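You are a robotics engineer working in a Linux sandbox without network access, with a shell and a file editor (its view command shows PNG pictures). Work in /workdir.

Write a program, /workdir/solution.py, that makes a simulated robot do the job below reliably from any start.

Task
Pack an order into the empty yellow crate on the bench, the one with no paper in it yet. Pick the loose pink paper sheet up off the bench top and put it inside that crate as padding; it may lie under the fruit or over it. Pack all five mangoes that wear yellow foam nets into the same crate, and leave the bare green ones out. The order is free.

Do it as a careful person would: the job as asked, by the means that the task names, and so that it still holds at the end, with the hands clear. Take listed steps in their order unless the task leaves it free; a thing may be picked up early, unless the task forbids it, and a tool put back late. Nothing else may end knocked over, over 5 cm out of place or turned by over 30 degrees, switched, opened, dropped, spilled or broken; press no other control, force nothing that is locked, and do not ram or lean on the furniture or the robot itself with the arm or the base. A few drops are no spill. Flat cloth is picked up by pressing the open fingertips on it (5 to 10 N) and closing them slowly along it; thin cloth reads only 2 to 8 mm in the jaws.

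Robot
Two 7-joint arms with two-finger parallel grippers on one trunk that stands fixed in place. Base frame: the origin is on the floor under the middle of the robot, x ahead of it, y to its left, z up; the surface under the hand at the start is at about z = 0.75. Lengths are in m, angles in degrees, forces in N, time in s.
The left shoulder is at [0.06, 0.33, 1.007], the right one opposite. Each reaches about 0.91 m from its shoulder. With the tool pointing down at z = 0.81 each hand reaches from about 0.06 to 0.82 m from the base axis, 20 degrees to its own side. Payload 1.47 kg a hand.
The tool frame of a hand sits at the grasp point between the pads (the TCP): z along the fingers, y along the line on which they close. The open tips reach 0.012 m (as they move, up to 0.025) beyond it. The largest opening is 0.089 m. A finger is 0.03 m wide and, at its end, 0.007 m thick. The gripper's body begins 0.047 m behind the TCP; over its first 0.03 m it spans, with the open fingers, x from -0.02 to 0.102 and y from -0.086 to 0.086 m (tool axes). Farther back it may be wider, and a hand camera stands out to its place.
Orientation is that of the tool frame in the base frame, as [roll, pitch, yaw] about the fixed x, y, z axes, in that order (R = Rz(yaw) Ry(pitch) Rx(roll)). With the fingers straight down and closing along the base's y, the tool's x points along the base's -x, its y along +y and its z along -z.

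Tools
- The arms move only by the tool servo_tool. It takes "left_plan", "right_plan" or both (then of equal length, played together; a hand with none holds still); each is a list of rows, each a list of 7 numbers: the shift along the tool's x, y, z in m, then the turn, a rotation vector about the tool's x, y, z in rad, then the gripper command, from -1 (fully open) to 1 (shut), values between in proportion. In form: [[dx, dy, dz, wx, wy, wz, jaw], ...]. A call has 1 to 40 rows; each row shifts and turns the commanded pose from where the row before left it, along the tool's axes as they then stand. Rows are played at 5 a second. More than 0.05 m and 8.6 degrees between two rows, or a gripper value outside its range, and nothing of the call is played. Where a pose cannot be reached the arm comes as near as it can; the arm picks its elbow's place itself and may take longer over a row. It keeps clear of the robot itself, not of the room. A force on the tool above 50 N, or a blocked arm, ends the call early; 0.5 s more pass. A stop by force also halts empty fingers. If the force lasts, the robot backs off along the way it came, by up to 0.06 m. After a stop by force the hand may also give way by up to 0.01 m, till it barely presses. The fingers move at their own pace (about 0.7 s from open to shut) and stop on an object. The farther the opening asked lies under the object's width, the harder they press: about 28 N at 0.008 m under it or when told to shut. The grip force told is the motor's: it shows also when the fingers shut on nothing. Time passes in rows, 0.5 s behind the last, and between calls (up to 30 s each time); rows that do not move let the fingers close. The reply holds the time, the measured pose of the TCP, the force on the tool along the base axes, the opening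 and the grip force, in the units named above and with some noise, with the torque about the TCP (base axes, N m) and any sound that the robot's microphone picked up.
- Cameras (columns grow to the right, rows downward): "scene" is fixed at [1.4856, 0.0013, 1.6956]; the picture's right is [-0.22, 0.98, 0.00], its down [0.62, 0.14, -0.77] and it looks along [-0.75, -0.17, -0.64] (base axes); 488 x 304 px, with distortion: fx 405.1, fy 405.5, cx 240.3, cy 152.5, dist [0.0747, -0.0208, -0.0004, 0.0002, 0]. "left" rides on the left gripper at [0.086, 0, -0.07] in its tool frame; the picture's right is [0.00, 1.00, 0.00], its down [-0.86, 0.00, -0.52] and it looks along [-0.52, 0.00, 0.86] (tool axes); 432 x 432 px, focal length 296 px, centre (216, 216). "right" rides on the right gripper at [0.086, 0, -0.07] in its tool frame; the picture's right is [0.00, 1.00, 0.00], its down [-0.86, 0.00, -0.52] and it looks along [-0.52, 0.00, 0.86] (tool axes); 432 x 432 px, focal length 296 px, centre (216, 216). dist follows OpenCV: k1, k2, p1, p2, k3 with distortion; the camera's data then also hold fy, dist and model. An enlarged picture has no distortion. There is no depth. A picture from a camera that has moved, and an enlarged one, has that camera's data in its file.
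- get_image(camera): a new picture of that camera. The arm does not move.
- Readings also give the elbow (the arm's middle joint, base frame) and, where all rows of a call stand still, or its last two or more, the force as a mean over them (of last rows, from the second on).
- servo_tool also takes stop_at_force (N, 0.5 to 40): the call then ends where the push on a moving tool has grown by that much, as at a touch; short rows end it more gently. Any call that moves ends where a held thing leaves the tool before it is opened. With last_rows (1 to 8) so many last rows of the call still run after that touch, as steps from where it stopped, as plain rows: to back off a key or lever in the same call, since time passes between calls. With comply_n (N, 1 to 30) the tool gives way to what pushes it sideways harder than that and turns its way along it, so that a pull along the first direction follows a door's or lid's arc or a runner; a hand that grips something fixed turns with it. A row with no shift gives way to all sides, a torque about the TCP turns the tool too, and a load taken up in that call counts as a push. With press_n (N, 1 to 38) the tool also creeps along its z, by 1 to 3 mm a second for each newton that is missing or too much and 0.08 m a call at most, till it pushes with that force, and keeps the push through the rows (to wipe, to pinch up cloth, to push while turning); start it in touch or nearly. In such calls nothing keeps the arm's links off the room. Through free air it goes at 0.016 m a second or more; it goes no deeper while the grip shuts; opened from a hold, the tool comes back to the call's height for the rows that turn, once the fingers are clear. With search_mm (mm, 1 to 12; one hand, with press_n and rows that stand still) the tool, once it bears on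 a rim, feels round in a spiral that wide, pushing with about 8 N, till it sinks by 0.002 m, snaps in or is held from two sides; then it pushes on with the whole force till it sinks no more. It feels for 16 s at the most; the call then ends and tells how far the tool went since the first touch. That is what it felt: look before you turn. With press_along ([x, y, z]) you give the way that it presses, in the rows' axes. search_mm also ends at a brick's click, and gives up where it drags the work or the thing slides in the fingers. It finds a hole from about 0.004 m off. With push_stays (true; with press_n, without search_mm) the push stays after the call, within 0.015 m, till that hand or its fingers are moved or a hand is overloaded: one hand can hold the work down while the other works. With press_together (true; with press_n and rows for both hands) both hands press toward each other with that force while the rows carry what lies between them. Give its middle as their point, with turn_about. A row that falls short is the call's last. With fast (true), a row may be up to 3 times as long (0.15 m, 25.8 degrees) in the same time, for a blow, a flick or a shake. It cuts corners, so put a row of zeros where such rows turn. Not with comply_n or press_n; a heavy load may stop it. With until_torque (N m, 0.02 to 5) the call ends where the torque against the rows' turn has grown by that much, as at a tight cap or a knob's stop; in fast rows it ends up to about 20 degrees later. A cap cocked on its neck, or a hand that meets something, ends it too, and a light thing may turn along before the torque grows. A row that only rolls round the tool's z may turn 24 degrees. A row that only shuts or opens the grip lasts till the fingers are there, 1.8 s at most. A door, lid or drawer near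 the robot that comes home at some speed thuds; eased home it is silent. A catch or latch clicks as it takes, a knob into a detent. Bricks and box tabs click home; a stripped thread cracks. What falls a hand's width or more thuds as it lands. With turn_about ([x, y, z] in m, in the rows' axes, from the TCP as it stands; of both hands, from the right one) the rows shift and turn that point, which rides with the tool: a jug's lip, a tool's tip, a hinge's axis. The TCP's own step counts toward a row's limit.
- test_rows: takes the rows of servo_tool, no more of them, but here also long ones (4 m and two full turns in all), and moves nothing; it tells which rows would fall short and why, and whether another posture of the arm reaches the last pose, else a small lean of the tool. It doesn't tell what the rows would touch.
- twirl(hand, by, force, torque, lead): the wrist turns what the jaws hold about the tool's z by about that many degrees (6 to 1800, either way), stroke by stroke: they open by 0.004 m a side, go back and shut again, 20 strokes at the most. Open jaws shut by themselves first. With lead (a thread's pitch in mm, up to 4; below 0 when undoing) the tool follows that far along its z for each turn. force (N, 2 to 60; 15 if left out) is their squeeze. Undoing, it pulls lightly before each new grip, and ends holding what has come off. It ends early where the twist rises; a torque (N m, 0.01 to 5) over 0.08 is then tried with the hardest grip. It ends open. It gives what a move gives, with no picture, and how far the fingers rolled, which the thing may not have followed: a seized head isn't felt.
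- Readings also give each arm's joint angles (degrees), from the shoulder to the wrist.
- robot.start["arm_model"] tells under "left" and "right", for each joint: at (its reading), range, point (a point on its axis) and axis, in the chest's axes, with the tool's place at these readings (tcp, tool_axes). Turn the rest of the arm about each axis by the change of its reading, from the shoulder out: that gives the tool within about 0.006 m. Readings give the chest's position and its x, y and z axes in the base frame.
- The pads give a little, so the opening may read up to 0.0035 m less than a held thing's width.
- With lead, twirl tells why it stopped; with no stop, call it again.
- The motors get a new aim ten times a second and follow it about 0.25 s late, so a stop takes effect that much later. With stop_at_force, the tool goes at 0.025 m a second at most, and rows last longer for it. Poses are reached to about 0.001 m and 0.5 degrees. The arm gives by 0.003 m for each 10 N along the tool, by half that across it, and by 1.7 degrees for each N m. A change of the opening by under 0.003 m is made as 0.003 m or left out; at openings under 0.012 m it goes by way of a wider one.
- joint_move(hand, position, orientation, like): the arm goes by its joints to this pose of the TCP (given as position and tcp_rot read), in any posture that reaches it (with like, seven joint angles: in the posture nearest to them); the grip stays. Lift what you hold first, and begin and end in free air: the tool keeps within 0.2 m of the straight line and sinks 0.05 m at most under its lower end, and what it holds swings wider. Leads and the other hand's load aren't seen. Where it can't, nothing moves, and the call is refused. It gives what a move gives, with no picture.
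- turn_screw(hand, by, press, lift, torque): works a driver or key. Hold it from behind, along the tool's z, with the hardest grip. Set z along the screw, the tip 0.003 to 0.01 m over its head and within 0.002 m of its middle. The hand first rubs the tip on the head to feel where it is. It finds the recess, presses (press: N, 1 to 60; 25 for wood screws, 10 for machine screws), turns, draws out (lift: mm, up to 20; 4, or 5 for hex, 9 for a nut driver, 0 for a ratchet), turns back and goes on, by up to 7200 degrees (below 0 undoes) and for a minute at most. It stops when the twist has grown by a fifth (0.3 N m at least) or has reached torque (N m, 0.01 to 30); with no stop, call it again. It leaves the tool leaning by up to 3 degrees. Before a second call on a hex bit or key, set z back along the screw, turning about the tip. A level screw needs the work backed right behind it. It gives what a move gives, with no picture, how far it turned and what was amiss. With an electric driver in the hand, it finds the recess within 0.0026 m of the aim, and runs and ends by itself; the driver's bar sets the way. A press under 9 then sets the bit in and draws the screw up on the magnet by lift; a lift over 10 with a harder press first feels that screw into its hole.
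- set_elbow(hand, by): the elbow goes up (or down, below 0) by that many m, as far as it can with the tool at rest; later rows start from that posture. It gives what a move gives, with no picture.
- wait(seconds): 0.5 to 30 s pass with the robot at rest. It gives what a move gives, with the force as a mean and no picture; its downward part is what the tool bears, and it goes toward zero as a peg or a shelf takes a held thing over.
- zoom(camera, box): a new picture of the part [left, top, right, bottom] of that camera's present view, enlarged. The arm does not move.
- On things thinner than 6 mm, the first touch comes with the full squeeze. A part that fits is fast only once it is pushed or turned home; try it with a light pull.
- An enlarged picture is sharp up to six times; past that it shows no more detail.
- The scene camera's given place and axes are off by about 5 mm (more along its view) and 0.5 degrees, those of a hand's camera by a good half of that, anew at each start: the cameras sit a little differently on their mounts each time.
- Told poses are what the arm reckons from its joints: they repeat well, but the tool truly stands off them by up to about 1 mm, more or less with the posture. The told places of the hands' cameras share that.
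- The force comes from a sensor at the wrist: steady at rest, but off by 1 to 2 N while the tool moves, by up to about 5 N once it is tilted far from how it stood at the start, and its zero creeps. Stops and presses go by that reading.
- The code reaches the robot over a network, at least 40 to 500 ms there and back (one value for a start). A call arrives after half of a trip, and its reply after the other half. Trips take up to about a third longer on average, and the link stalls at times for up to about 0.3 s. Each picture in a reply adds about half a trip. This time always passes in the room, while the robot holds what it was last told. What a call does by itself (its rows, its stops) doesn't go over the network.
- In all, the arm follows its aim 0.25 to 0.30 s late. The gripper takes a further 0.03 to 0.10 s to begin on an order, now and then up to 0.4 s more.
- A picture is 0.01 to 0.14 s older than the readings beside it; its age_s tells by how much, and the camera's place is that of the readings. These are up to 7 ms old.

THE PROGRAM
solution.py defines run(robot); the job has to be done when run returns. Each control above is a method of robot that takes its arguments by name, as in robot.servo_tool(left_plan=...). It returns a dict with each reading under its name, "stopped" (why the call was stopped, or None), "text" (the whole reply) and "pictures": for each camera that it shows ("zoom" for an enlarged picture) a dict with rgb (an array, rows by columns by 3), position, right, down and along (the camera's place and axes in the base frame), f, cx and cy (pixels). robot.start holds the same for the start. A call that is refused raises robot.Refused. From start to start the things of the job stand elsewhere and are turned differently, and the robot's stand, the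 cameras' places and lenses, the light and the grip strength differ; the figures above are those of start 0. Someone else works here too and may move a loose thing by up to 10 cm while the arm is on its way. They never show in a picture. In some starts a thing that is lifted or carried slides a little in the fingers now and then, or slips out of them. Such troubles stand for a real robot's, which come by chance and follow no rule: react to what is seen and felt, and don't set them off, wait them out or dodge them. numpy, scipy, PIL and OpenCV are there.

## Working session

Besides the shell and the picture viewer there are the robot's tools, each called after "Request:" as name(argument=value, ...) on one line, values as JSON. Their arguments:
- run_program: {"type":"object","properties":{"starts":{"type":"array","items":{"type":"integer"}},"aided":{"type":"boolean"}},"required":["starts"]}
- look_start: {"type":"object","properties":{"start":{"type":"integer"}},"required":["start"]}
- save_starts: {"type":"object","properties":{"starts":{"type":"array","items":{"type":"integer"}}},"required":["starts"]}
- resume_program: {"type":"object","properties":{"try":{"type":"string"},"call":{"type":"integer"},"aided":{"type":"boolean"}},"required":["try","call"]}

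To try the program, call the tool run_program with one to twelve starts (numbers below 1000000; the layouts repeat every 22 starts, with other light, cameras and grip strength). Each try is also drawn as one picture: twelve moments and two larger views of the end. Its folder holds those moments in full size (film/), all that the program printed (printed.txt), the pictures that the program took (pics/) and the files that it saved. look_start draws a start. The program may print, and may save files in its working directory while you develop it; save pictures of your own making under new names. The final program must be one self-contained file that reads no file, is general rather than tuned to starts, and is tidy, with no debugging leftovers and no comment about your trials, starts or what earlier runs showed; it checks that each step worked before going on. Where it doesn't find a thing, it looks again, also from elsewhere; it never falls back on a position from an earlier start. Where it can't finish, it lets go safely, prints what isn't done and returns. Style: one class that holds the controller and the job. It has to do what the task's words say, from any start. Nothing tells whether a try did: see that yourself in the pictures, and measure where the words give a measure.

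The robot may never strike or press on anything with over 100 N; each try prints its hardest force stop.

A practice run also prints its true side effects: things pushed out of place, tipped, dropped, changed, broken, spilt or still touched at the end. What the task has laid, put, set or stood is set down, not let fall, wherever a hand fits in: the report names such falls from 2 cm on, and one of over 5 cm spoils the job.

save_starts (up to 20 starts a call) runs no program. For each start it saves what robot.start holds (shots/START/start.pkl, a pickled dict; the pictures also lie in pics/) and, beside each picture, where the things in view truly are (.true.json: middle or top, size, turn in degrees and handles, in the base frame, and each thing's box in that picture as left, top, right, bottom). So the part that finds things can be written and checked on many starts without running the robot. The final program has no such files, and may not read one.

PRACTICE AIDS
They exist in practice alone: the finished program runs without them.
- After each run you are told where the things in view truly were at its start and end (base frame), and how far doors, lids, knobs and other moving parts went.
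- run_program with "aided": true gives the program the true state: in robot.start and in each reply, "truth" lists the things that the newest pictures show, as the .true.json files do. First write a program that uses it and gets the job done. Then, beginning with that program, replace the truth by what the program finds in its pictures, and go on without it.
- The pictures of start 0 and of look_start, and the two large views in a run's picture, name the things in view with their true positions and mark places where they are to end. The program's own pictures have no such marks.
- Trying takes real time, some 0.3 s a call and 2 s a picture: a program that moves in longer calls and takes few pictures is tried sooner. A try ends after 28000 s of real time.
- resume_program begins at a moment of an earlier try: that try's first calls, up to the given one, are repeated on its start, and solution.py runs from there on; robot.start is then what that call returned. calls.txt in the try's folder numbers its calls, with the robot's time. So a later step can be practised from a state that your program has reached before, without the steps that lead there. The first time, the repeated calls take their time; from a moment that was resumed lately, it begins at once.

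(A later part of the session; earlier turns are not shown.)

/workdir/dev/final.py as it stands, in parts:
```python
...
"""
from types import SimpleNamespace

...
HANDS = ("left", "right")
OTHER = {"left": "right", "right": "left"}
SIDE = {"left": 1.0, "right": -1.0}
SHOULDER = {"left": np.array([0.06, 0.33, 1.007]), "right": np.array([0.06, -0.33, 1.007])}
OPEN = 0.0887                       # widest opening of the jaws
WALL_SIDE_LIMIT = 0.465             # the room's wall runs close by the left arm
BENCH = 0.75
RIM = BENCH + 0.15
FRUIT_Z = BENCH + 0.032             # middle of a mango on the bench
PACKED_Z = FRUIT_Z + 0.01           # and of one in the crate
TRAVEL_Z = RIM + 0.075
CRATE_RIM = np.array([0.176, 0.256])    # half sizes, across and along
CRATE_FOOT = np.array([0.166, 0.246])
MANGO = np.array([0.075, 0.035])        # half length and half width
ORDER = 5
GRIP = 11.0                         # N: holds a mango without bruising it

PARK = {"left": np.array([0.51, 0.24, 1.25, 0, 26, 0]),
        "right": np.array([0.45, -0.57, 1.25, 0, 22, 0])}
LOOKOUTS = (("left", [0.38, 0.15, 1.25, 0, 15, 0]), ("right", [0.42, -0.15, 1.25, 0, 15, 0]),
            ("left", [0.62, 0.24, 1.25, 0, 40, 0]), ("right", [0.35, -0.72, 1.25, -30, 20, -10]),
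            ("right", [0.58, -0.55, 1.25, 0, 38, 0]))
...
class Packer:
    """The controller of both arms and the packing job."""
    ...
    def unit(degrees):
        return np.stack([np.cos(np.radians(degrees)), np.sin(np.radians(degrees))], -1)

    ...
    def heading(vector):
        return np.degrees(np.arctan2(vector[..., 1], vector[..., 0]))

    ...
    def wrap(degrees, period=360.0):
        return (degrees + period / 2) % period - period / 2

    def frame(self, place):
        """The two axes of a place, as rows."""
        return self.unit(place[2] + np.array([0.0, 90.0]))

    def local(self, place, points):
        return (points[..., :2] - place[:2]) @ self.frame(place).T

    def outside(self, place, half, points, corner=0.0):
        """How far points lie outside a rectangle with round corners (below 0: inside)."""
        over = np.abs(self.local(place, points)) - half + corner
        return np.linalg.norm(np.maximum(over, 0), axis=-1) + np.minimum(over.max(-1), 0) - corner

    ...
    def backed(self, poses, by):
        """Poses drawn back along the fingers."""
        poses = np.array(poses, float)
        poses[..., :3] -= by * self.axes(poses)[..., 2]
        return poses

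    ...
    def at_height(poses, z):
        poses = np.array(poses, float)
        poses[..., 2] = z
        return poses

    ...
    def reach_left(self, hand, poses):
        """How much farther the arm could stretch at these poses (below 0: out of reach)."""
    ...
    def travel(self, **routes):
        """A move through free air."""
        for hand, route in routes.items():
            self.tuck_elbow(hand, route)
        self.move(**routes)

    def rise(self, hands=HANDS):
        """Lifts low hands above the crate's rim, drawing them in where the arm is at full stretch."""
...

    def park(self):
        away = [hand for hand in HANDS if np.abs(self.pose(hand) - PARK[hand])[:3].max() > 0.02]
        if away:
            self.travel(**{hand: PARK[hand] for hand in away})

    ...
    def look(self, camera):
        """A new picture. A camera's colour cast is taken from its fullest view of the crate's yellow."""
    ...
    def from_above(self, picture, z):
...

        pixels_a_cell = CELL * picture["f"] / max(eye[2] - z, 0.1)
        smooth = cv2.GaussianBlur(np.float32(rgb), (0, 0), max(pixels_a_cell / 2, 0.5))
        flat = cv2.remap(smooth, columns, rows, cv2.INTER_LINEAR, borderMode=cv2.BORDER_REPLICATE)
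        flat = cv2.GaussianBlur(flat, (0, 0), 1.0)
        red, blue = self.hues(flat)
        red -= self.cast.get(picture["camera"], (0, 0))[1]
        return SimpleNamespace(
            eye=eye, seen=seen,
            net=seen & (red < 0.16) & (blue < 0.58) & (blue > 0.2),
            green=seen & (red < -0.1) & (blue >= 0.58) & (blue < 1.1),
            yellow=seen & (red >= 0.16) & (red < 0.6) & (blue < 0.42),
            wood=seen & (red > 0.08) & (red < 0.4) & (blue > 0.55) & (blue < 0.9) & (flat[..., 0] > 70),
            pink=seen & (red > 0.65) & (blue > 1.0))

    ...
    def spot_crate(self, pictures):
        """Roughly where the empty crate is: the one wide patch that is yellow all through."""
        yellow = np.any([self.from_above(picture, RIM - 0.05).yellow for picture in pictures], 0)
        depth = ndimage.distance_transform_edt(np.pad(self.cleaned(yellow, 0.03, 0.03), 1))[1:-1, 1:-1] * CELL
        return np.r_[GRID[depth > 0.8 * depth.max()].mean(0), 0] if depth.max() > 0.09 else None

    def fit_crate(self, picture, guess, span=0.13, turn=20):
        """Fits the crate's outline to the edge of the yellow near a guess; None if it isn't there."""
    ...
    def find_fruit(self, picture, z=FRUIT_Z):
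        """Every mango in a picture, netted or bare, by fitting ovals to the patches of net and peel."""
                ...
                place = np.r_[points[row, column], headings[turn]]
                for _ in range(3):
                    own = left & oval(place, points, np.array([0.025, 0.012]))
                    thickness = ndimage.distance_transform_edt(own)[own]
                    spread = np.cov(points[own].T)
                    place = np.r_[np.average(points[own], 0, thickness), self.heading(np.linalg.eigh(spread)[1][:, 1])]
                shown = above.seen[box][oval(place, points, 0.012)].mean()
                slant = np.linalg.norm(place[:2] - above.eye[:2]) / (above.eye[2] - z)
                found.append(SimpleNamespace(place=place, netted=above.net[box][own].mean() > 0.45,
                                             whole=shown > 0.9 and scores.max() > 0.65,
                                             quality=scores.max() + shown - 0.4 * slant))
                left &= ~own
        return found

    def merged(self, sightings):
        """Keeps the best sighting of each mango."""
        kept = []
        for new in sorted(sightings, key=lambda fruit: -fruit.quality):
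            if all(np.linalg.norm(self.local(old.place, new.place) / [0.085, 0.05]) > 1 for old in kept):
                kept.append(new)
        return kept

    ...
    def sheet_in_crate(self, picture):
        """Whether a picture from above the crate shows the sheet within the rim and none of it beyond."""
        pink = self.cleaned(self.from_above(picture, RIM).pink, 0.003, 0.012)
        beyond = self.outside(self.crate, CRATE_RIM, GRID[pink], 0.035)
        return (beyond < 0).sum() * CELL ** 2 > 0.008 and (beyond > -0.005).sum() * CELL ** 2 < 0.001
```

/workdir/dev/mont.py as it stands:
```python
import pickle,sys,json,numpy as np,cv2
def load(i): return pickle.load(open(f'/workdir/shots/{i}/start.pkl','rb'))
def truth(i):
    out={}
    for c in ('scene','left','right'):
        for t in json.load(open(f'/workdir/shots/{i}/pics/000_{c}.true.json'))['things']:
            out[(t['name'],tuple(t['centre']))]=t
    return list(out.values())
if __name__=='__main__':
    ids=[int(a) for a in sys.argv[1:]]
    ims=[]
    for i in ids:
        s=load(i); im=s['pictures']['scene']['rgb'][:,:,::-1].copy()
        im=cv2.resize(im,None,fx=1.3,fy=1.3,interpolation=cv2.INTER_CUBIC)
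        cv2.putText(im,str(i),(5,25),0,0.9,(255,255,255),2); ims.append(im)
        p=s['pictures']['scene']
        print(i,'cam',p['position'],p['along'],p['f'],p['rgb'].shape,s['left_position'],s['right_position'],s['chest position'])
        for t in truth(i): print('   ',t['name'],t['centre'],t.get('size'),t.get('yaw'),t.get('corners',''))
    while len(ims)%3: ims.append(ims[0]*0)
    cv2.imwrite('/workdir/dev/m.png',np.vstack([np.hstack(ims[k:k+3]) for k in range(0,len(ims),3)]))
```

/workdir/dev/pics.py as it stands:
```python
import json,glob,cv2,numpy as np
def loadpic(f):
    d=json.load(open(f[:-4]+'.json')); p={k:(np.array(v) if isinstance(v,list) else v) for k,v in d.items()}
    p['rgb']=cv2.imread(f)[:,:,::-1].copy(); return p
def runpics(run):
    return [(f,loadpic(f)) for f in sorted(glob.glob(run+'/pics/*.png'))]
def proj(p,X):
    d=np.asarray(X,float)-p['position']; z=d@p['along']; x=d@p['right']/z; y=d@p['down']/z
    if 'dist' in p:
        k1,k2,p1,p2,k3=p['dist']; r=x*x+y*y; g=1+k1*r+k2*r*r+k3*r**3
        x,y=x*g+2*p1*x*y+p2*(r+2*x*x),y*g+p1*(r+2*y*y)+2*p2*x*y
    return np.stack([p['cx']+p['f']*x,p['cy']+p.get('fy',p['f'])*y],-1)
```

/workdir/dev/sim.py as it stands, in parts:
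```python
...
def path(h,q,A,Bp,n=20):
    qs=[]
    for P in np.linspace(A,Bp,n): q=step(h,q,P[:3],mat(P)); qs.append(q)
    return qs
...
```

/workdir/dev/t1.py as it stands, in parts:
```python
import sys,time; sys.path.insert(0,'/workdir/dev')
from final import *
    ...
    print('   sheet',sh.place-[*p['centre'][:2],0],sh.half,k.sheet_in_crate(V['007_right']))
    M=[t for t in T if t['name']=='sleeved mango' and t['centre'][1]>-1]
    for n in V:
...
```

```bash
cd /workdir && python3 - <<'E'
s=open('dev/final.py').read()
s=s.replace("""            eye=eye, seen=seen,
""","""            eye=eye, seen=seen, mesh=blue - red > 0.19,
""")
s=s.replace("""                found.append(SimpleNamespace(place=place, netted=above.net[box][own].mean() > 0.45,
""","""                netted = (above.net & above.mesh)[box][own].mean() > 0.45
                found.append(SimpleNamespace(place=place, netted=netted,
""")
s+='''
    def packed(self, fruit):
        return self.outside(self.crate, CRATE_RIM, fruit.place) < 0

    def netted(self, packed):
        return [fruit for fruit in self.fruit if fruit.netted and self.packed(fruit) == packed]

    def view_crate(self, hand):
        """Looks down into the crate, and measures it and the fruit in it anew."""
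        for _ in range(3):
            aim = self.crate[:2] + [-0.17, 0.02 * SIDE[hand]]
            pose = np.array([*aim, 1.25, 0, 35, 0])
            while self.reach_left(hand, pose) < 0:
                pose[:2] -= 0.01 * self.unit(self.heading(pose[:3] - SHOULDER[hand]))
            self.travel(**{hand: pose})
            picture = self.look(hand)
            crate = self.fit_crate(picture, self.crate, turn=88)
            if crate is None:
                raise RuntimeError("the crate isn't where it was seen")
            moved = np.linalg.norm(crate[:2] - self.crate[:2])
            self.crate = np.r_[crate[:2], self.wrap(crate[2], 180)]
            if moved < 0.06:
                break
        self.sheet_packed = self.sheet_in_crate(picture)
        return picture

    def survey(self, hand):
        """Finds the crate and all fruit, looking from more places if some of the order is missing."""
        self.rise()
        if self.crate is None:
            self.park()
            self.crate = self.spot_crate([self.look(camera) for camera in (*HANDS, "scene")])
        lookouts = list(LOOKOUTS)
        while self.crate is None:
            if not lookouts:
                raise RuntimeError("no empty crate in sight")
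            self.crate = self.spot_crate([self.look_from(*lookouts.pop(0))])
        self.park((OTHER[hand],))
        self.views = [self.view_crate(hand)]
        sightings = [fruit for fruit in self.find_fruit(self.views[0], PACKED_Z) if self.packed(fruit)]
        self.park()
        self.crate_in_scene = self.fit_crate(self.look("scene"), self.crate, span=0.03, turn=4)
        for lookout in (*((side, PARK[side]) for side in HANDS), *LOOKOUTS):
            self.views.append(self.look_from(*lookout))
            sightings += [fruit for fruit in self.find_fruit(self.views[-1]) if not self.packed(fruit)]
            self.fruit = self.merged(sightings)
            if len(self.views) > len(HANDS) and sum(fruit.netted for fruit in self.fruit) >= ORDER:
                break

    def look_from(self, hand, pose):
        """A picture from a high pose, after which the hand is parked again."""
        away = not np.allclose(pose, PARK[hand])
        if away:
            self.travel(**{hand: np.array(pose, float)})
        picture = self.look(hand)
        self.park()
        return picture

    def track_crate(self):
        """Follows the crate with the fixed camera while the hands are full; returns whether it moved."""
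        if self.crate_in_scene is None:
            return False
        now = self.fit_crate(self.look("scene"), self.crate_in_scene, turn=32)
        if now is None or np.linalg.norm((now - self.crate_in_scene) * [1, 1, 0.004]) < 0.02:
            return False
        crate = self.crate + now - self.crate_in_scene
        for fruit in self.netted(packed=True):
            fruit.place = np.r_[crate[:2] + self.local(self.crate, fruit.place) @ self.frame(crate),
                                fruit.place[2] + crate[2] - self.crate[2]]
        self.crate, self.crate_in_scene = crate, now
        return True

    # ---------------------------------------------------------------- planning

    @staticmethod
    def hand_balls(opening):
        """Balls (x, y, z, radius) in the tool frame that cover the hand."""
        half = opening / 2
        paired = [(0.009, half + 0.004, 0.008, 0.007), (-0.009, half + 0.004, 0.008, 0.007),
                  (0.007, half + 0.006, -0.018, 0.009), (-0.007, half + 0.006, -0.018, 0.009),
                  (0, half + 0.014, -0.045, 0.014), (0, 0.052 + half / 2, -0.07, 0.013),
                  (0, 0.05, -0.1, 0.015), (0, 0.028, -0.075, 0.027)]
        single = [(0, 0, -0.12, 0.045), (0, 0, -0.17, 0.043), (0, 0, -0.24, 0.05), (-0.042, 0, -0.088, 0.018),
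                  (-0.042, 0, -0.12, 0.018), (0.05, 0, -0.085, 0.02), (0.088, 0, -0.078, 0.024)]
        return np.array(paired + [(x, -y, z, radius) for x, y, z, radius in paired] + single)

    def clearance(self, centres, radii, fruit):
        """The least room between balls and the crate's walls, the given fruit and the room's wall."""
        beside = np.abs(self.outside(self.crate, CRATE_RIM - 0.01, centres, 0.025)) - 0.012
        over = centres[..., 2] - RIM
        room = np.where((beside > 0) & (over > 0), np.hypot(beside, over), np.maximum(beside, over))
        for other in fruit:
            along, across = np.moveaxis(np.abs(self.local(other.place, centres)), -1, 0)
            up = centres[..., 2] - (PACKED_Z if self.packed(other) else FRUIT_Z)
            core = np.sqrt(np.maximum(along - MANGO[0] + MANGO[1], 0) ** 2 + across ** 2 + up ** 2)
            room = np.minimum(room, core - MANGO[1])
        limit = max([WALL_SIDE_LIMIT] + [other.place[1] + 0.13 for other in self.fruit])
        return (np.minimum(room, limit - centres[..., 1]) - radii).min(-1)

    def leaning(self, yaws, pitches, rolls):
        """All [yaw, lean_x, lean_y] of these yaws with leans toward and across the camera's side."""
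        yaw, pitch, roll = (part.ravel() for part in np.meshgrid(yaws, pitches, rolls))
        lean = pitch[:, None] * self.unit(yaw) + roll[:, None] * self.unit(yaw + 90)
        return np.column_stack([yaw, lean]), pitch, roll

    def plan_grasp(self, hand, mango, keep_yaw=None):
        """The best grasp of a mango by this hand: its pose, pitch, room and cost."""
        bearing = self.heading(mango.place[:2] - SHOULDER[hand][:2])
        yaws = bearing + self.wrap(mango.place[2] + np.array([0, 180]) - bearing)
        turns, pitch, roll = self.leaning(yaws[np.abs(yaws - bearing) < 135],
                                          np.arange(-30, 46, 5.0), np.arange(-40, 41, 5.0))
        poses = np.column_stack([np.tile([*mango.place[:2], FRUIT_Z - 0.001], (len(turns), 1)), turns])
        axes, balls = self.axes(poses), self.hand_balls(OPEN)
        swept = np.vstack([balls - [0, 0, back, 0] for back in (0, 0.03, 0.06, 0.09)])
        centres = poses[:, None, :3] + swept[:, :3] @ axes.swapaxes(1, 2)
        room = self.clearance(centres, swept[:, 3], [fruit for fruit in self.fruit if fruit is not mango])
        room = np.minimum(room, (centres[..., 2] - swept[:, 3] - BENCH + 0.012).min(-1))
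        reach = np.minimum(self.reach_left(hand, poses),
                           self.reach_left(hand, self.at_height(self.backed(poses, 0.085), TRAVEL_Z)))
        cost = (0.3 * np.abs(pitch - 5) + 0.5 * np.maximum(-pitch, 0) + 0.5 * np.abs(roll)
                + 0.03 * np.abs(poses[:, 3] - (bearing if keep_yaw is None else keep_yaw))
                + 1500 * np.maximum(0.014 - room, 0) + 4000 * np.maximum(0.003 - room, 0)
                + 400 * np.maximum(0.015 - reach, 0) + 1000 * (reach < 0))
        best = cost.argmin()
        return SimpleNamespace(hand=hand, pose=poses[best], pitch=pitch[best], room=room[best],
                               reachable=reach[best] >= 0, cost=cost[best])

    def plan_set_down(self, hand, pitch_held, spots, z, spot_cost):
        """The best pose in which to set a held mango down on one of the spots."""
        bearing = self.heading(spots.mean(0) - SHOULDER[hand][:2])
        yaws = self.crate[2] + np.arange(-180, 180, 22.5)
        turns, pitch, roll = self.leaning(yaws[np.abs(yaws - bearing) < 120],
                                          pitch_held + np.arange(-24, 25, 8.0), np.arange(-24, 25, 8.0))
        tilt = np.abs(pitch - pitch_held)
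        along = np.array([np.cos(np.radians(pitch_held)), 0, np.sin(np.radians(pitch_held))])
        held = [(*(along * offset), radius) for offset, radius in ((0, 0.033), (0.025, 0.031), (-0.025, 0.031),
                                                                   (0.052, 0.024), (-0.052, 0.024))]
        balls = np.vstack([self.hand_balls(0.08), held])
        near = [fruit for fruit in self.fruit if np.linalg.norm(spots - fruit.place[:2], axis=1).min() < 0.2]
        best = SimpleNamespace(cost=np.inf, room=-np.inf)
        for turn, tilted, rolled in zip(turns, tilt, np.abs(roll)):
            poses = np.column_stack([spots, np.tile([z, *turn], (len(spots), 1))])
            usable = self.reach_left(hand, self.at_height(poses, TRAVEL_Z)) > 0
            if np.hypot(*turn[1:]) > 36 or not usable.any():
                continue
            poses = poses[usable]
            centres = poses[:, None, :3] + balls[:, :3] @ self.axes(poses[0]).T
            room = self.clearance(centres, balls[:, 3], near)
            cost = (spot_cost[usable] + 0.2 * tilted + 0.3 * rolled + 0.01 * abs(turn[0] - bearing)
                    + 1500 * np.maximum(0.013 - room, 0) + 4000 * np.maximum(0.004 - room, 0))
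            if cost.min() < best.cost:
                best = SimpleNamespace(pose=poses[cost.argmin()], room=room[cost.argmin()], cost=cost.min())
        return best

    def plan_slot(self, hand, pitch_held, barred=()):
        """A free place in the crate; each hand fills it from its own end."""
        inside = np.stack(np.meshgrid(np.arange(-0.1, 0.101, 0.0125), np.arange(-0.1875, 0.188, 0.0125)), -1)
        inside = inside.reshape(-1, 2)
        spots = self.crate[:2] + inside @ self.frame(self.crate)
        free = np.ones(len(spots), bool)
        for taken in [fruit.place for fruit in self.netted(packed=True)] + list(barred):
            free &= np.linalg.norm(spots - taken[:2], axis=1) > 0.05
        cost = -200 * SIDE[hand] * inside[:, 1] - 60 * np.abs(inside[:, 0])
        return self.plan_set_down(hand, pitch_held, spots[free], PACKED_Z, cost[free])

    def plan_bench_spot(self, hand, pitch_held):
        """A free place on the bench in front of the crate, which both hands reach."""
        middle = np.array([self.crate[0] - 0.36, self.crate[1] / 2])
        offsets = np.stack(np.meshgrid(np.arange(-0.02, 0.05, 0.02), np.arange(-0.14, 0.15, 0.02)), -1).reshape(-1, 2)
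        return self.plan_set_down(hand, pitch_held, middle + offsets, FRUIT_Z, 50 * np.linalg.norm(offsets, axis=1))
'''
s=s.replace('''    def park(self):
        away = [hand for hand in HANDS if''','''    def park(self, hands=HANDS):
        away = [hand for hand in hands if''')
open('dev/final.py','w').write(s)
E
python3 dev/t1.py | grep -E "FALSE|BARE|netted"
cat > dev/t3.py <<'E'
import sys,time; sys.path.insert(0,'/workdir/dev')
from final import *
from mont import load,truth
np.set_printoptions(precision=3,suppress=True,linewidth=170)
class Fake:
    def __init__(s,i): s.start=load(i)
rng=np.random.default_rng(0); tiles=[]
for i in range(11):
    k=Packer(Fake(i)); T=truth(i); c=[t for t in T if t['name'].startswith('crate') and t['centre'][1]>-.8][0]; k.crate=np.r_[c['centre'][:2],k.wrap(c['yaw']+90,180)]
    k.fruit=[SimpleNamespace(place=np.r_[t['centre'][:2],t['yaw']],netted=True) for t in T if t['name']=='sleeved mango' and t['centre'][1]>-1]
    print(i,k.crate); im=np.zeros((220,290,3),np.uint8)+255
    def px(p): q=k.local(k.crate,p); return (int(145-q[1]*500),int(110-q[0]*500))
    cv2.rectangle(im,(145-118,110-78),(145+118,110+78),(0,160,255),2); cv2.putText(im,str(i),(2,14),0,.5,(0,0,0))
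    for n,m in enumerate(list(k.fruit)):
        h='left' if m.place[1]>-.1 else 'right'
        t0=time.time(); g=k.plan_grasp(h,m); s=k.plan_slot(h,g.pitch); t1=time.time()-t0; note=''
        if s.room<0.004:
            note='RELAY %.3f'%s.room; h=OTHER[h]; s=k.plan_slot(h,5)
        print('  ',h,'grasp',g.pose[3:].round(),'room %.3f'%g.room,g.reachable,'| slot',s.pose,'room %.3f'%s.room,'%.1fs'%t1,note)
        m.place=np.r_[s.pose[:2]+rng.normal(0,.006,2),s.pose[3]+rng.normal(0,4)]
        cv2.ellipse(im,px(m.place),(37,17),-(m.place[2]-k.crate[2])-90,0,360,(0,150,0) if h=='left' else (200,0,0),2); cv2.putText(im,str(n),px(m.place),0,.5,(0,0,0))
    tiles.append(im)
tiles.append(tiles[0]*0)
cv2.imwrite('/workdir/dev/m.png',np.vstack([np.hstack(tiles[a:a+4]) for a in (0,4,8)]))
E
python3 dev/t3.py
```

```text
   netted 5 bare 3 0.3
   netted 5 bare 4 0.32
   netted 5 bare 3 0.3
   netted 5 bare 3 0.28
   netted 5 bare 3 0.27
   netted 5 bare 3 0.29
   netted 5 bare 3 0.3
   netted 5 bare 3 0.28
   netted 5 bare 3 0.28
   netted 5 bare 3 0.3
   netted 5 bare 3 0.29
0 [ 0.8 -0.1  0. ]
   left grasp [17.  5.  1.] room 0.027 True | slot [  0.75    0.038   0.792 -45.     14.849 -14.849] room 0.015 0.3s 
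   right grasp [-1.  5. -0.] room 0.027 True | slot [ 0.738 -0.25   0.792 45.     3.536  3.536] room 0.016 0.3s RELAY 0.004
   right grasp [-92.  -0.  -5.] room 0.027 True | slot [ 0.863 -0.25   0.792 22.5   32.915 -3.684] room 0.009 0.3s RELAY 0.004
   right grasp [-28.   4.  -2.] room 0.027 True | slot [ 0.738 -0.125  0.792 45.     9.192  9.192] room 0.016 0.4s 
   right grasp [-26.   4.  -2.] room 0.027 True | slot [ 0.838 -0.15   0.792 22.5   26.793 11.098] room 0.007 0.4s 
1 [ 0.8  -0.15  0.  ]
   left grasp [0. 5. 0.] room 0.003 True | slot [  0.75   -0.012   0.792 -45.     20.506  -9.192] room 0.017 0.3s 
   right grasp [7. 5. 1.] room 0.027 True | slot [ 0.738 -0.3    0.792 45.     3.536  3.536] room 0.016 0.3s RELAY -0.009
   right grasp [-5. 10. -1.] room 0.023 True | slot [ 0.875 -0.287  0.792 22.5   32.915 -3.684] room 0.012 0.3s RELAY -0.003
   right grasp [-75.   1.  -5.] room 0.027 True | slot [ 0.838 -0.2    0.792  0.    29.     0.   ] room 0.013 0.4s 
   right grasp [-16.   5.  -1.] room 0.027 True | slot [ 0.713 -0.175  0.792 45.    -2.121  9.192] room 0.005 0.4s 
2 [ 0.8  -0.15  0.  ]
   left grasp [0. 5. 0.] room 0.027 True | slot [  0.75   -0.012   0.792 -45.     20.506  -9.192] room 0.017 0.3s 
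   right grasp [-5.  5. -0.] room 0.027 True | slot [ 0.738 -0.3    0.792 45.     3.536  3.536] room 0.016 0.3s RELAY -0.009
   right grasp [ 8. 20.  3.] room 0.025 True | slot [ 0.875 -0.287  0.792 22.5   32.915 -3.684] room 0.012 0.2s RELAY -0.004
   right grasp [15.  5.  1.] room 0.027 True | slot [ 0.738 -0.175  0.792  0.     5.     0.   ] room 0.013 0.4s 
   left grasp [-83.   1.  -5.] room 0.027 True | slot [  0.725  -0.1     0.792 -45.     20.506 -20.506] room -0.013 0.4s RELAY -0.003
3 [ 0.75 -0.1   0.  ]
   left grasp [68.  2.  5.] room 0.027 True | slot [  0.688   0.05    0.792 -45.      3.536  -3.536] room 0.016 0.3s 
   left grasp [-5.  5. -0.] room 0.027 True | slot [  0.812   0.05    0.792 -22.5    32.915   3.684] room 0.008 0.3s 
   left grasp [19. 14.  5.] room 0.026 True | slot [  0.688  -0.062   0.792 -45.     10.607 -10.607] room 0.015 0.3s 
   right grasp [-24.   5.  -2.] room 0.027 True | slot [ 0.688 -0.25   0.792 45.     3.536  3.536] room 0.016 0.6s 
   right grasp [-1.  5. -0.] room 0.027 True | slot [  0.812  -0.262   0.792 -45.     20.506 -20.506] room 0.014 0.5s 
4 [ 0.8 -0.1  0. ]
   left grasp [52.  3.  4.] room 0.027 True | slot [  0.75    0.038   0.792 -45.     14.849 -14.849] room 0.015 0.3s 
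   left grasp [-8.  5. -1.] room 0.027 True | slot [  0.75   -0.087   0.792 -45.     26.163 -14.849] room 0.006 0.3s 
   right grasp [-89.   5.  -5.] room 0.023 True | slot [ 0.738 -0.25   0.792 45.     3.536  3.536] room 0.016 0.3s RELAY -0.017
   right grasp [-1.  5. -0.] room 0.027 True | slot [ 0.863 -0.237  0.792 22.5   29.854  3.707] room 0.008 0.4s 
   left grasp [-62.   2.  -4.] room 0.027 True | slot [  0.825   0.088   0.792 -45.     31.82    2.121] room -0.017 0.3s RELAY -0.006
5 [ 0.793 -0.123  1.   ]
   left grasp [34.  4.  3.] room 0.027 True | slot [  0.741   0.014   0.792 -44.     15.106 -14.588] room 0.015 0.3s 
   right grasp [-0.  5. -0.] room 0.027 True | slot [ 0.733 -0.274  0.792 46.     3.473  3.597] room 0.016 0.3s RELAY 0.000
   right grasp [96. -1.  5.] room 0.027 True | slot [ 0.858 -0.259  0.792 23.5   29.785  4.227] room 0.012 0.3s RELAY 0.000
   right grasp [-87.   0.  -5.] room 0.027 True | slot [ 0.831 -0.16   0.792  1.    28.996  0.506] room 0.016 0.4s 
   left grasp [-102.   -1.   -5.] room 0.027 True | slot [  0.742  -0.086   0.792  23.5    28.828 -13.636] room -0.006 0.4s RELAY 0.003
6 [ 0.755 -0.086 -2.   ]
   left grasp [82.  1.  5.] room 0.026 True | slot [  0.698   0.066   0.792 -47.      3.41   -3.657] room 0.016 0.4s 
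   left grasp [-65.   2.  -5.] room 0.027 True | slot [  0.822   0.037   0.792 -47.     31.48  -10.297] room 0.009 0.4s 
   left grasp [53. 13.  9.] room 0.022 True | slot [  0.706  -0.047   0.792 -47.     16.081  -5.514] room 0.014 0.3s 
   right grasp [-4.  5. -0.] room 0.027 True | slot [ 0.687 -0.234  0.792 43.     3.657  3.41 ] room 0.016 0.5s 
   right grasp [18.  5.  2.] room 0.027 True | slot [  0.812  -0.251   0.792 -24.5    23.071 -19.306] room 0.013 0.5s 
7 [ 0.75 -0.05  0.  ]
   left grasp [-25.   5.  -2.] room 0.027 True | slot [  0.688   0.1     0.792 -45.      3.536  -3.536] room 0.016 0.4s 
   left grasp [5. 5. 0.] room 0.027 True | slot [  0.825   0.088   0.792 -45.     26.163 -14.849] room 0.014 0.4s 
   left grasp [-53.   3.  -4.] room 0.027 True | slot [  0.7    -0.025   0.792 -45.      9.192  -9.192] room 0.014 0.4s 
   right grasp [-90.   0.  -5.] room 0.027 True | slot [ 0.688 -0.2    0.792 45.     3.536  3.536] room 0.016 0.5s 
   right grasp [-103.   -1.   -5.] room 0.027 True | slot [  0.825  -0.2     0.792 -45.     26.163 -14.849] room 0.020 0.5s 
8 [ 0.8  -0.15  0.  ]
   left grasp [1. 5. 0.] room 0.027 True | slot [  0.75   -0.012   0.792 -45.     20.506  -9.192] room 0.017 0.3s 
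   right grasp [0. 5. 0.] room 0.027 True | slot [ 0.738 -0.3    0.792 45.     3.536  3.536] room 0.016 0.3s RELAY -0.006
   right grasp [14. 19.  5.] room 0.013 True | slot [ 0.863 -0.287  0.792 22.5   29.854  3.707] room 0.012 0.3s RELAY 0.002
   right grasp [-14.   5.  -1.] room 0.027 True | slot [ 0.738 -0.175  0.792 22.5    4.619  1.913] room 0.013 0.4s 
   left grasp [-37.   4.  -3.] room 0.027 True | slot [  0.738  -0.1     0.792 -22.5    23.731 -18.489] room -0.008 0.3s RELAY 0.002
9 [ 0.777 -0.116 -1.   ]
   left grasp [3. 5. 0.] room 0.027 True | slot [  0.717   0.023   0.792 -46.      9.031  -9.351] room 0.016 0.3s 
   left grasp [4. 5. 0.] room 0.027 True | slot [  0.727  -0.103   0.792 -46.     20.145 -20.861] room 0.016 0.3s 
   right grasp [  9.   2. -15.] room 0.011 True | slot [ 0.712 -0.265  0.792 44.     3.597  3.473] room 0.016 0.3s RELAY -0.017
   right grasp [42.  4.  3.] room 0.027 True | slot [ 0.837 -0.267  0.792 21.5   25.403 -7.19 ] room 0.014 0.4s 
   right grasp [-51.   3.  -4.] room 0.027 True | slot [ 0.839 -0.155  0.792 21.5   26.982 10.629] room 0.016 0.4s 
10 [ 0.801 -0.106 -5.   ]
   left grasp [-29.  -2.  -4.] room 0.024 True | slot [  0.763   0.035   0.792 -50.     15.427 -18.385] room 0.012 0.3s 
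   right grasp [-16.   5.  -1.] room 0.027 True | slot [ 0.726 -0.25   0.792 40.     3.83   3.214] room 0.016 0.3s RELAY 0.000
   right grasp [-93.  -0.  -5.] room 0.027 True | slot [ 0.864 -0.25   0.792 17.5   30.063  1.091] room 0.012 0.3s RELAY 0.000
   right grasp [-87.   0.  -5.] room 0.027 True | slot [ 0.723 -0.137  0.792 40.     3.83   3.214] room 0.010 0.4s 
   right grasp [30.  4.  3.] room 0.027 True | slot [ 0.835 -0.147  0.792 17.5   27.658  8.72 ] room 0.016 0.4s 
```

View /workdir/dev/m.png

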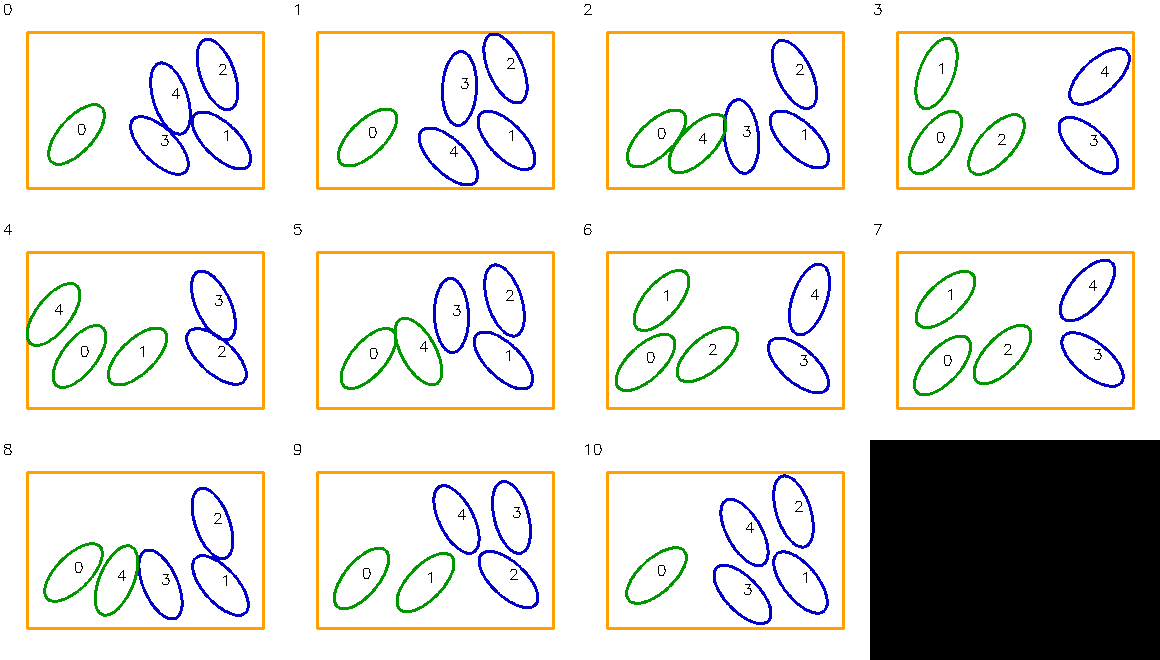

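```bash
cd /workdir && python3 - <<'E'
s=open('dev/final.py').read()
a=s.index("    def plan_grasp("); s=s[:a]
s=s.replace("room = np.minimum(room, core - MANGO[1])","room = np.minimum(room, core - MANGO[1] + NET_GIVE)")
s=s.replace("ORDER = 5\n","NET_GIVE = 0.005                    # a foam net may be brushed, a wall may not\nORDER = 5\n")
s=s.replace("GRIP = 11.0 ","PITCH = 10.0                        # usual lean of a grasp; leaning fingers reach farther\nGRIP = 11.0 ")
s+='''    @staticmethod
    def crowding(room):
        """The cost of having little room."""
        return 1000 * np.maximum(0.013 - room, 0) + 4000 * np.maximum(0.005 - room, 0)

    def plan_grasp(self, hand, mango, keep_yaw=None):
        """The best grasp of a mango by this hand."""
        bearing = self.heading(mango.place[:2] - SHOULDER[hand][:2])
        yaws = bearing + self.wrap(mango.place[2] + np.array([0, 180]) - bearing)
        turns, pitch, roll = self.leaning(yaws[np.abs(yaws - bearing) < 135],
                                          np.arange(-30, 46, 5.0), np.arange(-40, 41, 5.0))
        poses = np.column_stack([np.tile([*mango.place[:2], FRUIT_Z - 0.001], (len(turns), 1)), turns])
        axes, balls = self.axes(poses), self.hand_balls(OPEN)
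        swept = np.vstack([balls - [0, 0, back, 0] for back in (0, 0.03, 0.06, 0.09)])
        centres = poses[:, None, :3] + swept[:, :3] @ axes.swapaxes(1, 2)
        room = self.clearance(centres, swept[:, 3], [fruit for fruit in self.fruit if fruit is not mango])
        room = np.minimum(room, (centres[..., 2] - swept[:, 3] - BENCH + 0.012).min(-1))
        reach = np.minimum(self.reach_left(hand, poses),
                           self.reach_left(hand, self.at_height(self.backed(poses, STAND_OFF), TRAVEL_Z)))
        cost = (0.3 * np.abs(pitch - PITCH) + 0.5 * np.maximum(-pitch, 0) + 0.5 * np.abs(roll)
                + 0.03 * np.abs(poses[:, 3] - (bearing if keep_yaw is None else keep_yaw))
                + self.crowding(room) + 400 * np.maximum(0.015 - reach, 0) + 1000 * (reach < 0))
        best = cost.argmin()
        return SimpleNamespace(hand=hand, pose=poses[best], pitch=pitch[best], room=room[best],
                               reachable=reach[best] >= 0, cost=cost[best])

    def set_downs(self, hand, pitch_held, spots, z):
        """Poses for setting a held mango down: for each spot and yaw the best lean, with its cost."""
        along = np.array([np.cos(np.radians(pitch_held)), 0, np.sin(np.radians(pitch_held))])
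        held = [(*(along * offset), radius - NET_GIVE) for offset, radius in
                ((0, 0.035), (0.025, 0.033), (-0.025, 0.033), (0.052, 0.025), (-0.052, 0.025))]
        balls = np.vstack([self.hand_balls(0.078), held])
        near = [fruit for fruit in self.fruit if np.linalg.norm(spots - fruit.place[:2], axis=1).min() < 0.15]
        bearing = self.heading(spots.mean(0) - SHOULDER[hand][:2])
        yaws = self.crate[2] + np.arange(-180, 180, 22.5)
        poses, costs = [], []
        for yaw in yaws[np.abs(yaws - bearing) < 120]:
            best = np.column_stack([spots, np.tile([z, yaw, 0, 0], (len(spots), 1))])
            least = np.full(len(spots), np.inf)
            for turn, pitch, roll in zip(*self.leaning(yaw, pitch_held + np.arange(-24, 25, 8.0),
                                                       np.arange(-24, 25, 8.0))):
                above = np.column_stack([spots, np.tile([TRAVEL_Z, *turn], (len(spots), 1))])
                usable = np.flatnonzero(self.reach_left(hand, above) > 0)
                if np.hypot(*turn[1:]) > 38 or not len(usable):
                    continue
                centres = best[usable, None, :3] + balls[:, :3] @ self.axes(above[0]).T
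                cost = (self.crowding(self.clearance(centres, balls[:, 3], near))
                        + 0.12 * abs(pitch - pitch_held) + 0.15 * abs(roll) + 0.01 * abs(yaw - bearing))
                better = cost < least[usable]
                least[usable[better]], best[usable[better], 3:] = cost[better], turn
            poses.append(best[np.isfinite(least)])
            costs.append(least[np.isfinite(least)])
        return np.concatenate(poses), np.concatenate(costs)

    def slots(self, hand, pitch_held, barred):
        """The better set-downs in the crate, each with the discs (mango, then fingers) that it covers."""
        inside = np.stack(np.meshgrid(np.arange(-0.1, 0.101, 0.0125), np.arange(-0.1875, 0.188, 0.0125)), -1)
        spots = self.crate[:2] + inside.reshape(-1, 2) @ self.frame(self.crate)
        for taken in [fruit.place for fruit in self.netted(packed=True)] + barred:
            spots = spots[np.linalg.norm(spots - taken[:2], axis=1) > 0.04]
        poses, costs = self.set_downs(hand, pitch_held, spots, PACKED_Z)
        good = costs < costs.min(initial=np.inf) + 25
        along, across = self.unit(poses[good, 3]), self.unit(poses[good, 3] + 90)
        discs = poses[good, None, :2] + np.stack(
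            [along * offset for offset in (-0.05, -0.025, 0, 0.025, 0.05)] + [across * 0.04, across * -0.04], 1)
        return [SimpleNamespace(hand=hand, pose=pose, cost=cost, discs=disc)
                for pose, cost, disc in zip(poses[good], costs[good], discs)]

    def plan_slot(self, hand, pitch_held, waiting, barred, may_hand_over):
        """The slot for the held mango that leaves slots for the waiting ones, given by their hands.

        A slot of the other hand costs extra, as the mango must be handed over by way of the bench.
        """
        usual = {side: self.slots(side, PITCH, barred) for side in HANDS}
        first = usual[hand] if pitch_held == PITCH else self.slots(hand, pitch_held, barred)
        tables = [first + usual[OTHER[hand]] * may_hand_over] + [usual["left"] + usual["right"]] * len(waiting)
        if not tables[0]:
            raise RuntimeError("no place in the crate can be reached")
        costs = [np.array([slot.cost + 8 * (slot.hand != owner) for slot in table])
                 for table, owner in zip(tables, [hand, *waiting])]
        discs = [np.array([slot.discs for slot in table]) @ [1, 1j] for table in tables]
        radii = np.array([0.025, 0.033, 0.035, 0.033, 0.025, 0.014, 0.014])
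        apart = radii[:, None] + radii - 2 * NET_GIVE
        apart[5:, 5:] = -1

        @functools.cache
        def clash(mine, other, index):
            room = np.abs(discs[mine][:, :, None] - discs[other][index]) - apart
            return self.crowding(room.min((1, 2)))

        def cost_beside(mine, chosen):
            return costs[mine] + sum(clash(min(mine, 1), min(other, 1), index)
                                     for other, index in enumerate(chosen) if other != mine)

        rng = np.random.default_rng(0)
        packings = []
        for _ in range(60):
            chosen = [rng.integers(len(table)) for table in tables]
            for mine in list(range(len(tables))) * 4:
                chosen[mine] = cost_beside(mine, chosen).argmin()
            total = sum(costs[mine][index] + cost_beside(mine, chosen)[index] for mine, index in enumerate(chosen))
            packings.append((total, chosen[0]))
        return tables[0][min(packings)[1]]

    def plan_bench_spot(self, hand, pitch_held):
        """A free place on the bench in front of the crate, which both hands reach."""
        middle = np.array([self.crate[0] - 0.36, self.crate[1] / 2])
        offsets = np.stack(np.meshgrid(np.arange(-0.02, 0.05, 0.02), np.arange(-0.14, 0.15, 0.02)), -1)
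        poses, costs = self.set_downs(hand, pitch_held, middle + offsets.reshape(-1, 2), FRUIT_Z)
        return poses[(costs + 50 * np.linalg.norm(poses[:, :2] - middle, axis=1) + 0.03 * np.abs(poses[:, 3])).argmin()]
'''
s=s.replace("from types import SimpleNamespace","import functools\nfrom types import SimpleNamespace")
s=s.replace("CRATE_RIM = np","STAND_OFF = 0.085                   # the fingers start their last approach this far back\nCRATE_RIM = np",1)
open('dev/final.py','w').write(s)
t=open('dev/t3.py').read()
a=t.index("    for n,m in enumerate"); b=t.index("        m.place=np.r_")
t=t[:a]+'''    for n,m in enumerate(list(k.fruit)):
        own=lambda m:'left' if m.place[1]>-.1 else 'right'
        h=own(m); W=[own(f) for f in k.fruit[n+1:]]
        t0=time.time(); g=k.plan_grasp(h,m); keep=k.fruit; k.fruit=[f for f in keep if f is not m]; s=k.plan_slot(h,g.pitch,W,[],True); t1=time.time()-t0; note=''
        if s.hand!=h:
            note='RELAY'; h=OTHER[h]; s=k.plan_slot(h,10,W,[],False)
        k.fruit=keep
        print('  ',h,'grasp',g.pose[3:].round(),'room %.3f'%g.room,g.reachable,'| slot',s.pose,'cost %.1f'%s.cost,'%.1fs'%t1,note)
'''+t[b:]
open('dev/t3.py','w').write(t)
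E
python3 dev/t3.py
```

```text
0 [ 0.8 -0.1  0. ]
   right grasp [17.  5.  1.] room 0.027 True | slot [ 0.863 -0.187  0.792 22.5   31.412 13.011] cost 2.9 1.7s RELAY
   left grasp [-1. 10. -0.] room 0.027 True | slot [ 0.763  0.05   0.792 22.5   24.021  9.95 ] cost 2.4 1.1s 
   left grasp [-92.  -0. -10.] room 0.027 True | slot [  0.787  -0.05    0.792 -22.5    31.412 -13.011] cost 3.0 0.8s 
   right grasp [-28.   9.  -5.] room 0.027 True | slot [  0.738  -0.237   0.792 -22.5     9.239  -3.827] cost 0.4 0.8s 
   right grasp [-26.   9.  -4.] room 0.027 True | slot [ 0.738 -0.137  0.792 22.5    9.239  3.827] cost 0.1 0.8s 
1 [ 0.8  -0.15  0.  ]
   left grasp [ 0. 10.  0.] room 0.008 True | slot [  0.763  -0.087   0.792 -45.     24.042 -24.042] cost 3.0 1.3s 
   right grasp [ 7. 10.  1.] room 0.027 True | slot [  0.875  -0.287   0.792 -22.5    34.473  -5.62 ] cost 4.4 0.9s RELAY
   right grasp [-5. 10. -1.] room 0.023 True | slot [  0.75   -0.3     0.792 -22.5    16.63   -6.888] cost 1.3 0.7s RELAY
   right grasp [-75.   3. -10.] room 0.027 True | slot [ 0.75  -0.2    0.792 22.5    9.239  3.827] cost 1.4 0.7s 
   right grasp [-16.  10.  -3.] room 0.027 True | slot [ 0.787  0.013  0.792 22.5   28.35  20.402] cost 5.0 0.7s 
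2 [ 0.8  -0.15  0.  ]
   left grasp [ 0. 10.  0.] room 0.027 True | slot [  0.763  -0.087   0.792 -45.     24.042 -24.042] cost 3.0 1.3s 
   right grasp [-5. 10. -1.] room 0.027 True | slot [ 0.863 -0.175  0.792  0.    34.     0.   ] cost 3.0 0.9s RELAY
   left grasp [ 8. 20.  3.] room 0.025 True | slot [  0.75    0.025   0.792 -45.     25.456   8.485] cost 11.4 1.0s 
   right grasp [15. 10.  3.] room 0.027 True | slot [ 0.775 -0.287  0.792 22.5    9.239  3.827] cost 0.3 0.7s 
   right grasp [-83.   1. -10.] room 0.027 True | slot [ 0.725 -0.212  0.792 45.     1.414  1.414] cost 1.3 0.7s 
3 [ 0.75 -0.1   0.  ]
   left grasp [68.  4.  9.] room 0.027 True | slot [  0.787   0.025   0.792 -22.5    24.021  -9.95 ] cost 2.0 2.1s 
   left grasp [-5. 10. -1.] room 0.027 True | slot [  0.787  -0.062   0.792 -45.     35.355 -12.728] cost 5.4 1.4s 
   left grasp [19. 14.  5.] room 0.026 True | slot [  0.688  -0.062   0.792 -22.5    10.797 -13.131] cost 1.3 1.5s 
   right grasp [-24.   9.  -4.] room 0.027 True | slot [ 0.762 -0.225  0.792 22.5    9.239  3.827] cost 0.1 1.0s 
   right grasp [-1. 10. -0.] room 0.027 True | slot [ 0.675 -0.162  0.792  0.    -6.     0.   ] cost 6.1 1.0s 
4 [ 0.8 -0.1  0. ]
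   left grasp [52.  6.  8.] room 0.027 True | slot [  0.763  -0.087   0.792 -45.     24.042 -24.042] cost 3.0 1.4s 
   left grasp [-8. 10. -1.] room 0.027 True | slot [  0.838   0.038   0.792 -45.     35.355 -12.728] cost 5.4 0.9s 
   left grasp [-89.   5. -10.] room 0.022 True | slot [  0.738   0.013   0.792 -45.     12.728 -12.728] cost 5.5 0.8s 
   right grasp [-1. 10. -0.] room 0.027 True | slot [ 0.863 -0.225  0.792 22.5   31.412 13.011] cost 2.9 0.8s 
   right grasp [-62.   5.  -9.] room 0.027 True | slot [ 0.725 -0.237  0.792 45.     1.414  1.414] cost 1.2 0.8s 
5 [ 0.793 -0.123  1.   ]
   right grasp [34.  8.  6.] room 0.027 True | slot [ 0.87  -0.222  0.792 23.5   31.18  13.557] cost 3.0 1.4s RELAY
   left grasp [-0. 10. -0.] room 0.027 True | slot [  0.729  -0.012   0.792 -44.     12.948 -12.504] cost 1.4 1.1s 
   right grasp [-84.   1. -10.] room 0.017 True | slot [ 0.842 -0.085  0.792 23.5   31.18  13.557] cost 3.0 0.8s RELAY
   right grasp [-87.   1. -10.] room 0.027 True | slot [  0.731  -0.162   0.792 -21.5     9.304  -3.665] cost 0.4 0.8s 
   right grasp [-102.   -2.  -10.] room 0.027 True | slot [  0.733  -0.262   0.792 -44.      7.193  -6.947] cost 0.6 0.7s 
6 [ 0.755 -0.086 -2.   ]
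   left grasp [82.  1. 10.] room 0.027 True | slot [  0.706  -0.059   0.792 -47.     12.276 -13.164] cost 1.1 2.1s 
   left grasp [-65.   4.  -9.] room 0.027 True | slot [  0.685   0.067   0.792 -47.      1.364  -1.463] cost 1.1 1.2s 
   left grasp [53. 13.  9.] room 0.022 True | slot [  0.808   0.012   0.792 -47.     26.993 -17.216] cost 3.3 1.4s 
   right grasp [-4. 10. -1.] room 0.027 True | slot [ 0.788 -0.212  0.792 20.5   16.86   6.304] cost 1.0 1.0s 
   right grasp [18. 10.  3.] room 0.027 True | slot [ 0.677 -0.158  0.792 20.5   -5.62  -2.101] cost 2.1 1.0s 
7 [ 0.75 -0.05  0.  ]
   left grasp [-25.   5.  -2.] room 0.027 True | slot [  0.688   0.088   0.792 -22.5     4.619  -1.913] cost 0.1 2.7s 
   left grasp [ 5. 10.  1.] room 0.027 True | slot [  0.725  -0.025   0.792 -22.5    16.63   -6.888] cost 1.0 1.5s 
   left grasp [-53.   6.  -8.] room 0.027 True | slot [  0.825   0.063   0.792 -22.5    31.412 -13.011] cost 2.9 1.1s 
   right grasp [-90.   0. -10.] room 0.027 True | slot [ 0.762 -0.187  0.792 22.5    9.239  3.827] cost 0.2 1.0s 
   right grasp [-103.   -2.  -10.] room 0.027 True | slot [ 0.688 -0.125  0.792 22.5    9.239  3.827] cost 0.0 1.0s 
8 [ 0.8  -0.15  0.  ]
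   left grasp [ 1. 10.  0.] room 0.027 True | slot [  0.763  -0.087   0.792 -45.     24.042 -24.042] cost 3.0 1.3s 
   right grasp [ 0. 10.  0.] room 0.027 True | slot [ 0.863 -0.175  0.792  0.    34.     0.   ] cost 3.0 1.0s RELAY
   left grasp [14. 19.  5.] room 0.013 True | slot [  0.75    0.025   0.792 -45.     25.456   8.485] cost 11.4 1.1s 
   right grasp [-14.   5.  -1.] room 0.027 True | slot [  0.725  -0.175   0.792 -45.      3.536  -3.536] cost 2.4 1.4s 
   right grasp [-37.   8.  -6.] room 0.027 True | slot [ 0.812 -0.275  0.792  0.    18.     0.   ] cost 1.1 0.7s 
9 [ 0.777 -0.116 -1.   ]
   left grasp [ 3. 10.  1.] room 0.027 True | slot [  0.717   0.035   0.792 -46.     12.701  -1.636] cost 1.3 1.9s 
   left grasp [ 4. 10.  1.] room 0.027 True | slot [  0.765  -0.078   0.792 -46.     23.618 -24.458] cost 3.0 1.3s 
   right grasp [  9.  12. -13.] room 0.009 True | slot [  0.699  -0.265   0.792 -46.      1.192 -12.751] cost 1.8 1.0s RELAY
   right grasp [42.  7.  7.] room 0.027 True | slot [ 0.801 -0.191  0.792 21.5   16.748  6.597] cost 1.0 0.9s 
   right grasp [-51.   6.  -8.] room 0.027 True | slot [  0.849  -0.28    0.792 -23.5    31.18  -13.557] cost 8.9 0.8s 
10 [ 0.801 -0.106 -5.   ]
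   right grasp [-29.  -2.  -4.] room 0.024 True | slot [ 0.735 -0.138  0.792 17.5    9.537  3.007] cost 0.0 1.8s RELAY
   left grasp [-16.  10.  -3.] room 0.027 True | slot [  0.759  -0.014   0.792 -50.     16.712 -19.917] cost 2.1 0.9s 
   right grasp [-93.  -1. -10.] room 0.027 True | slot [ 0.859 -0.161  0.792 17.5   32.426 10.224] cost 2.9 0.8s RELAY
   right grasp [-87.   1. -10.] room 0.027 True | slot [ 0.812 -0.27   0.792 40.    17.945 -5.829] cost 2.6 0.8s 
   right grasp [30.  9.  5.] room 0.027 True | slot [ 0.702 -0.235  0.792 40.    -4.596 -3.857] cost 12.5 0.8s 
```

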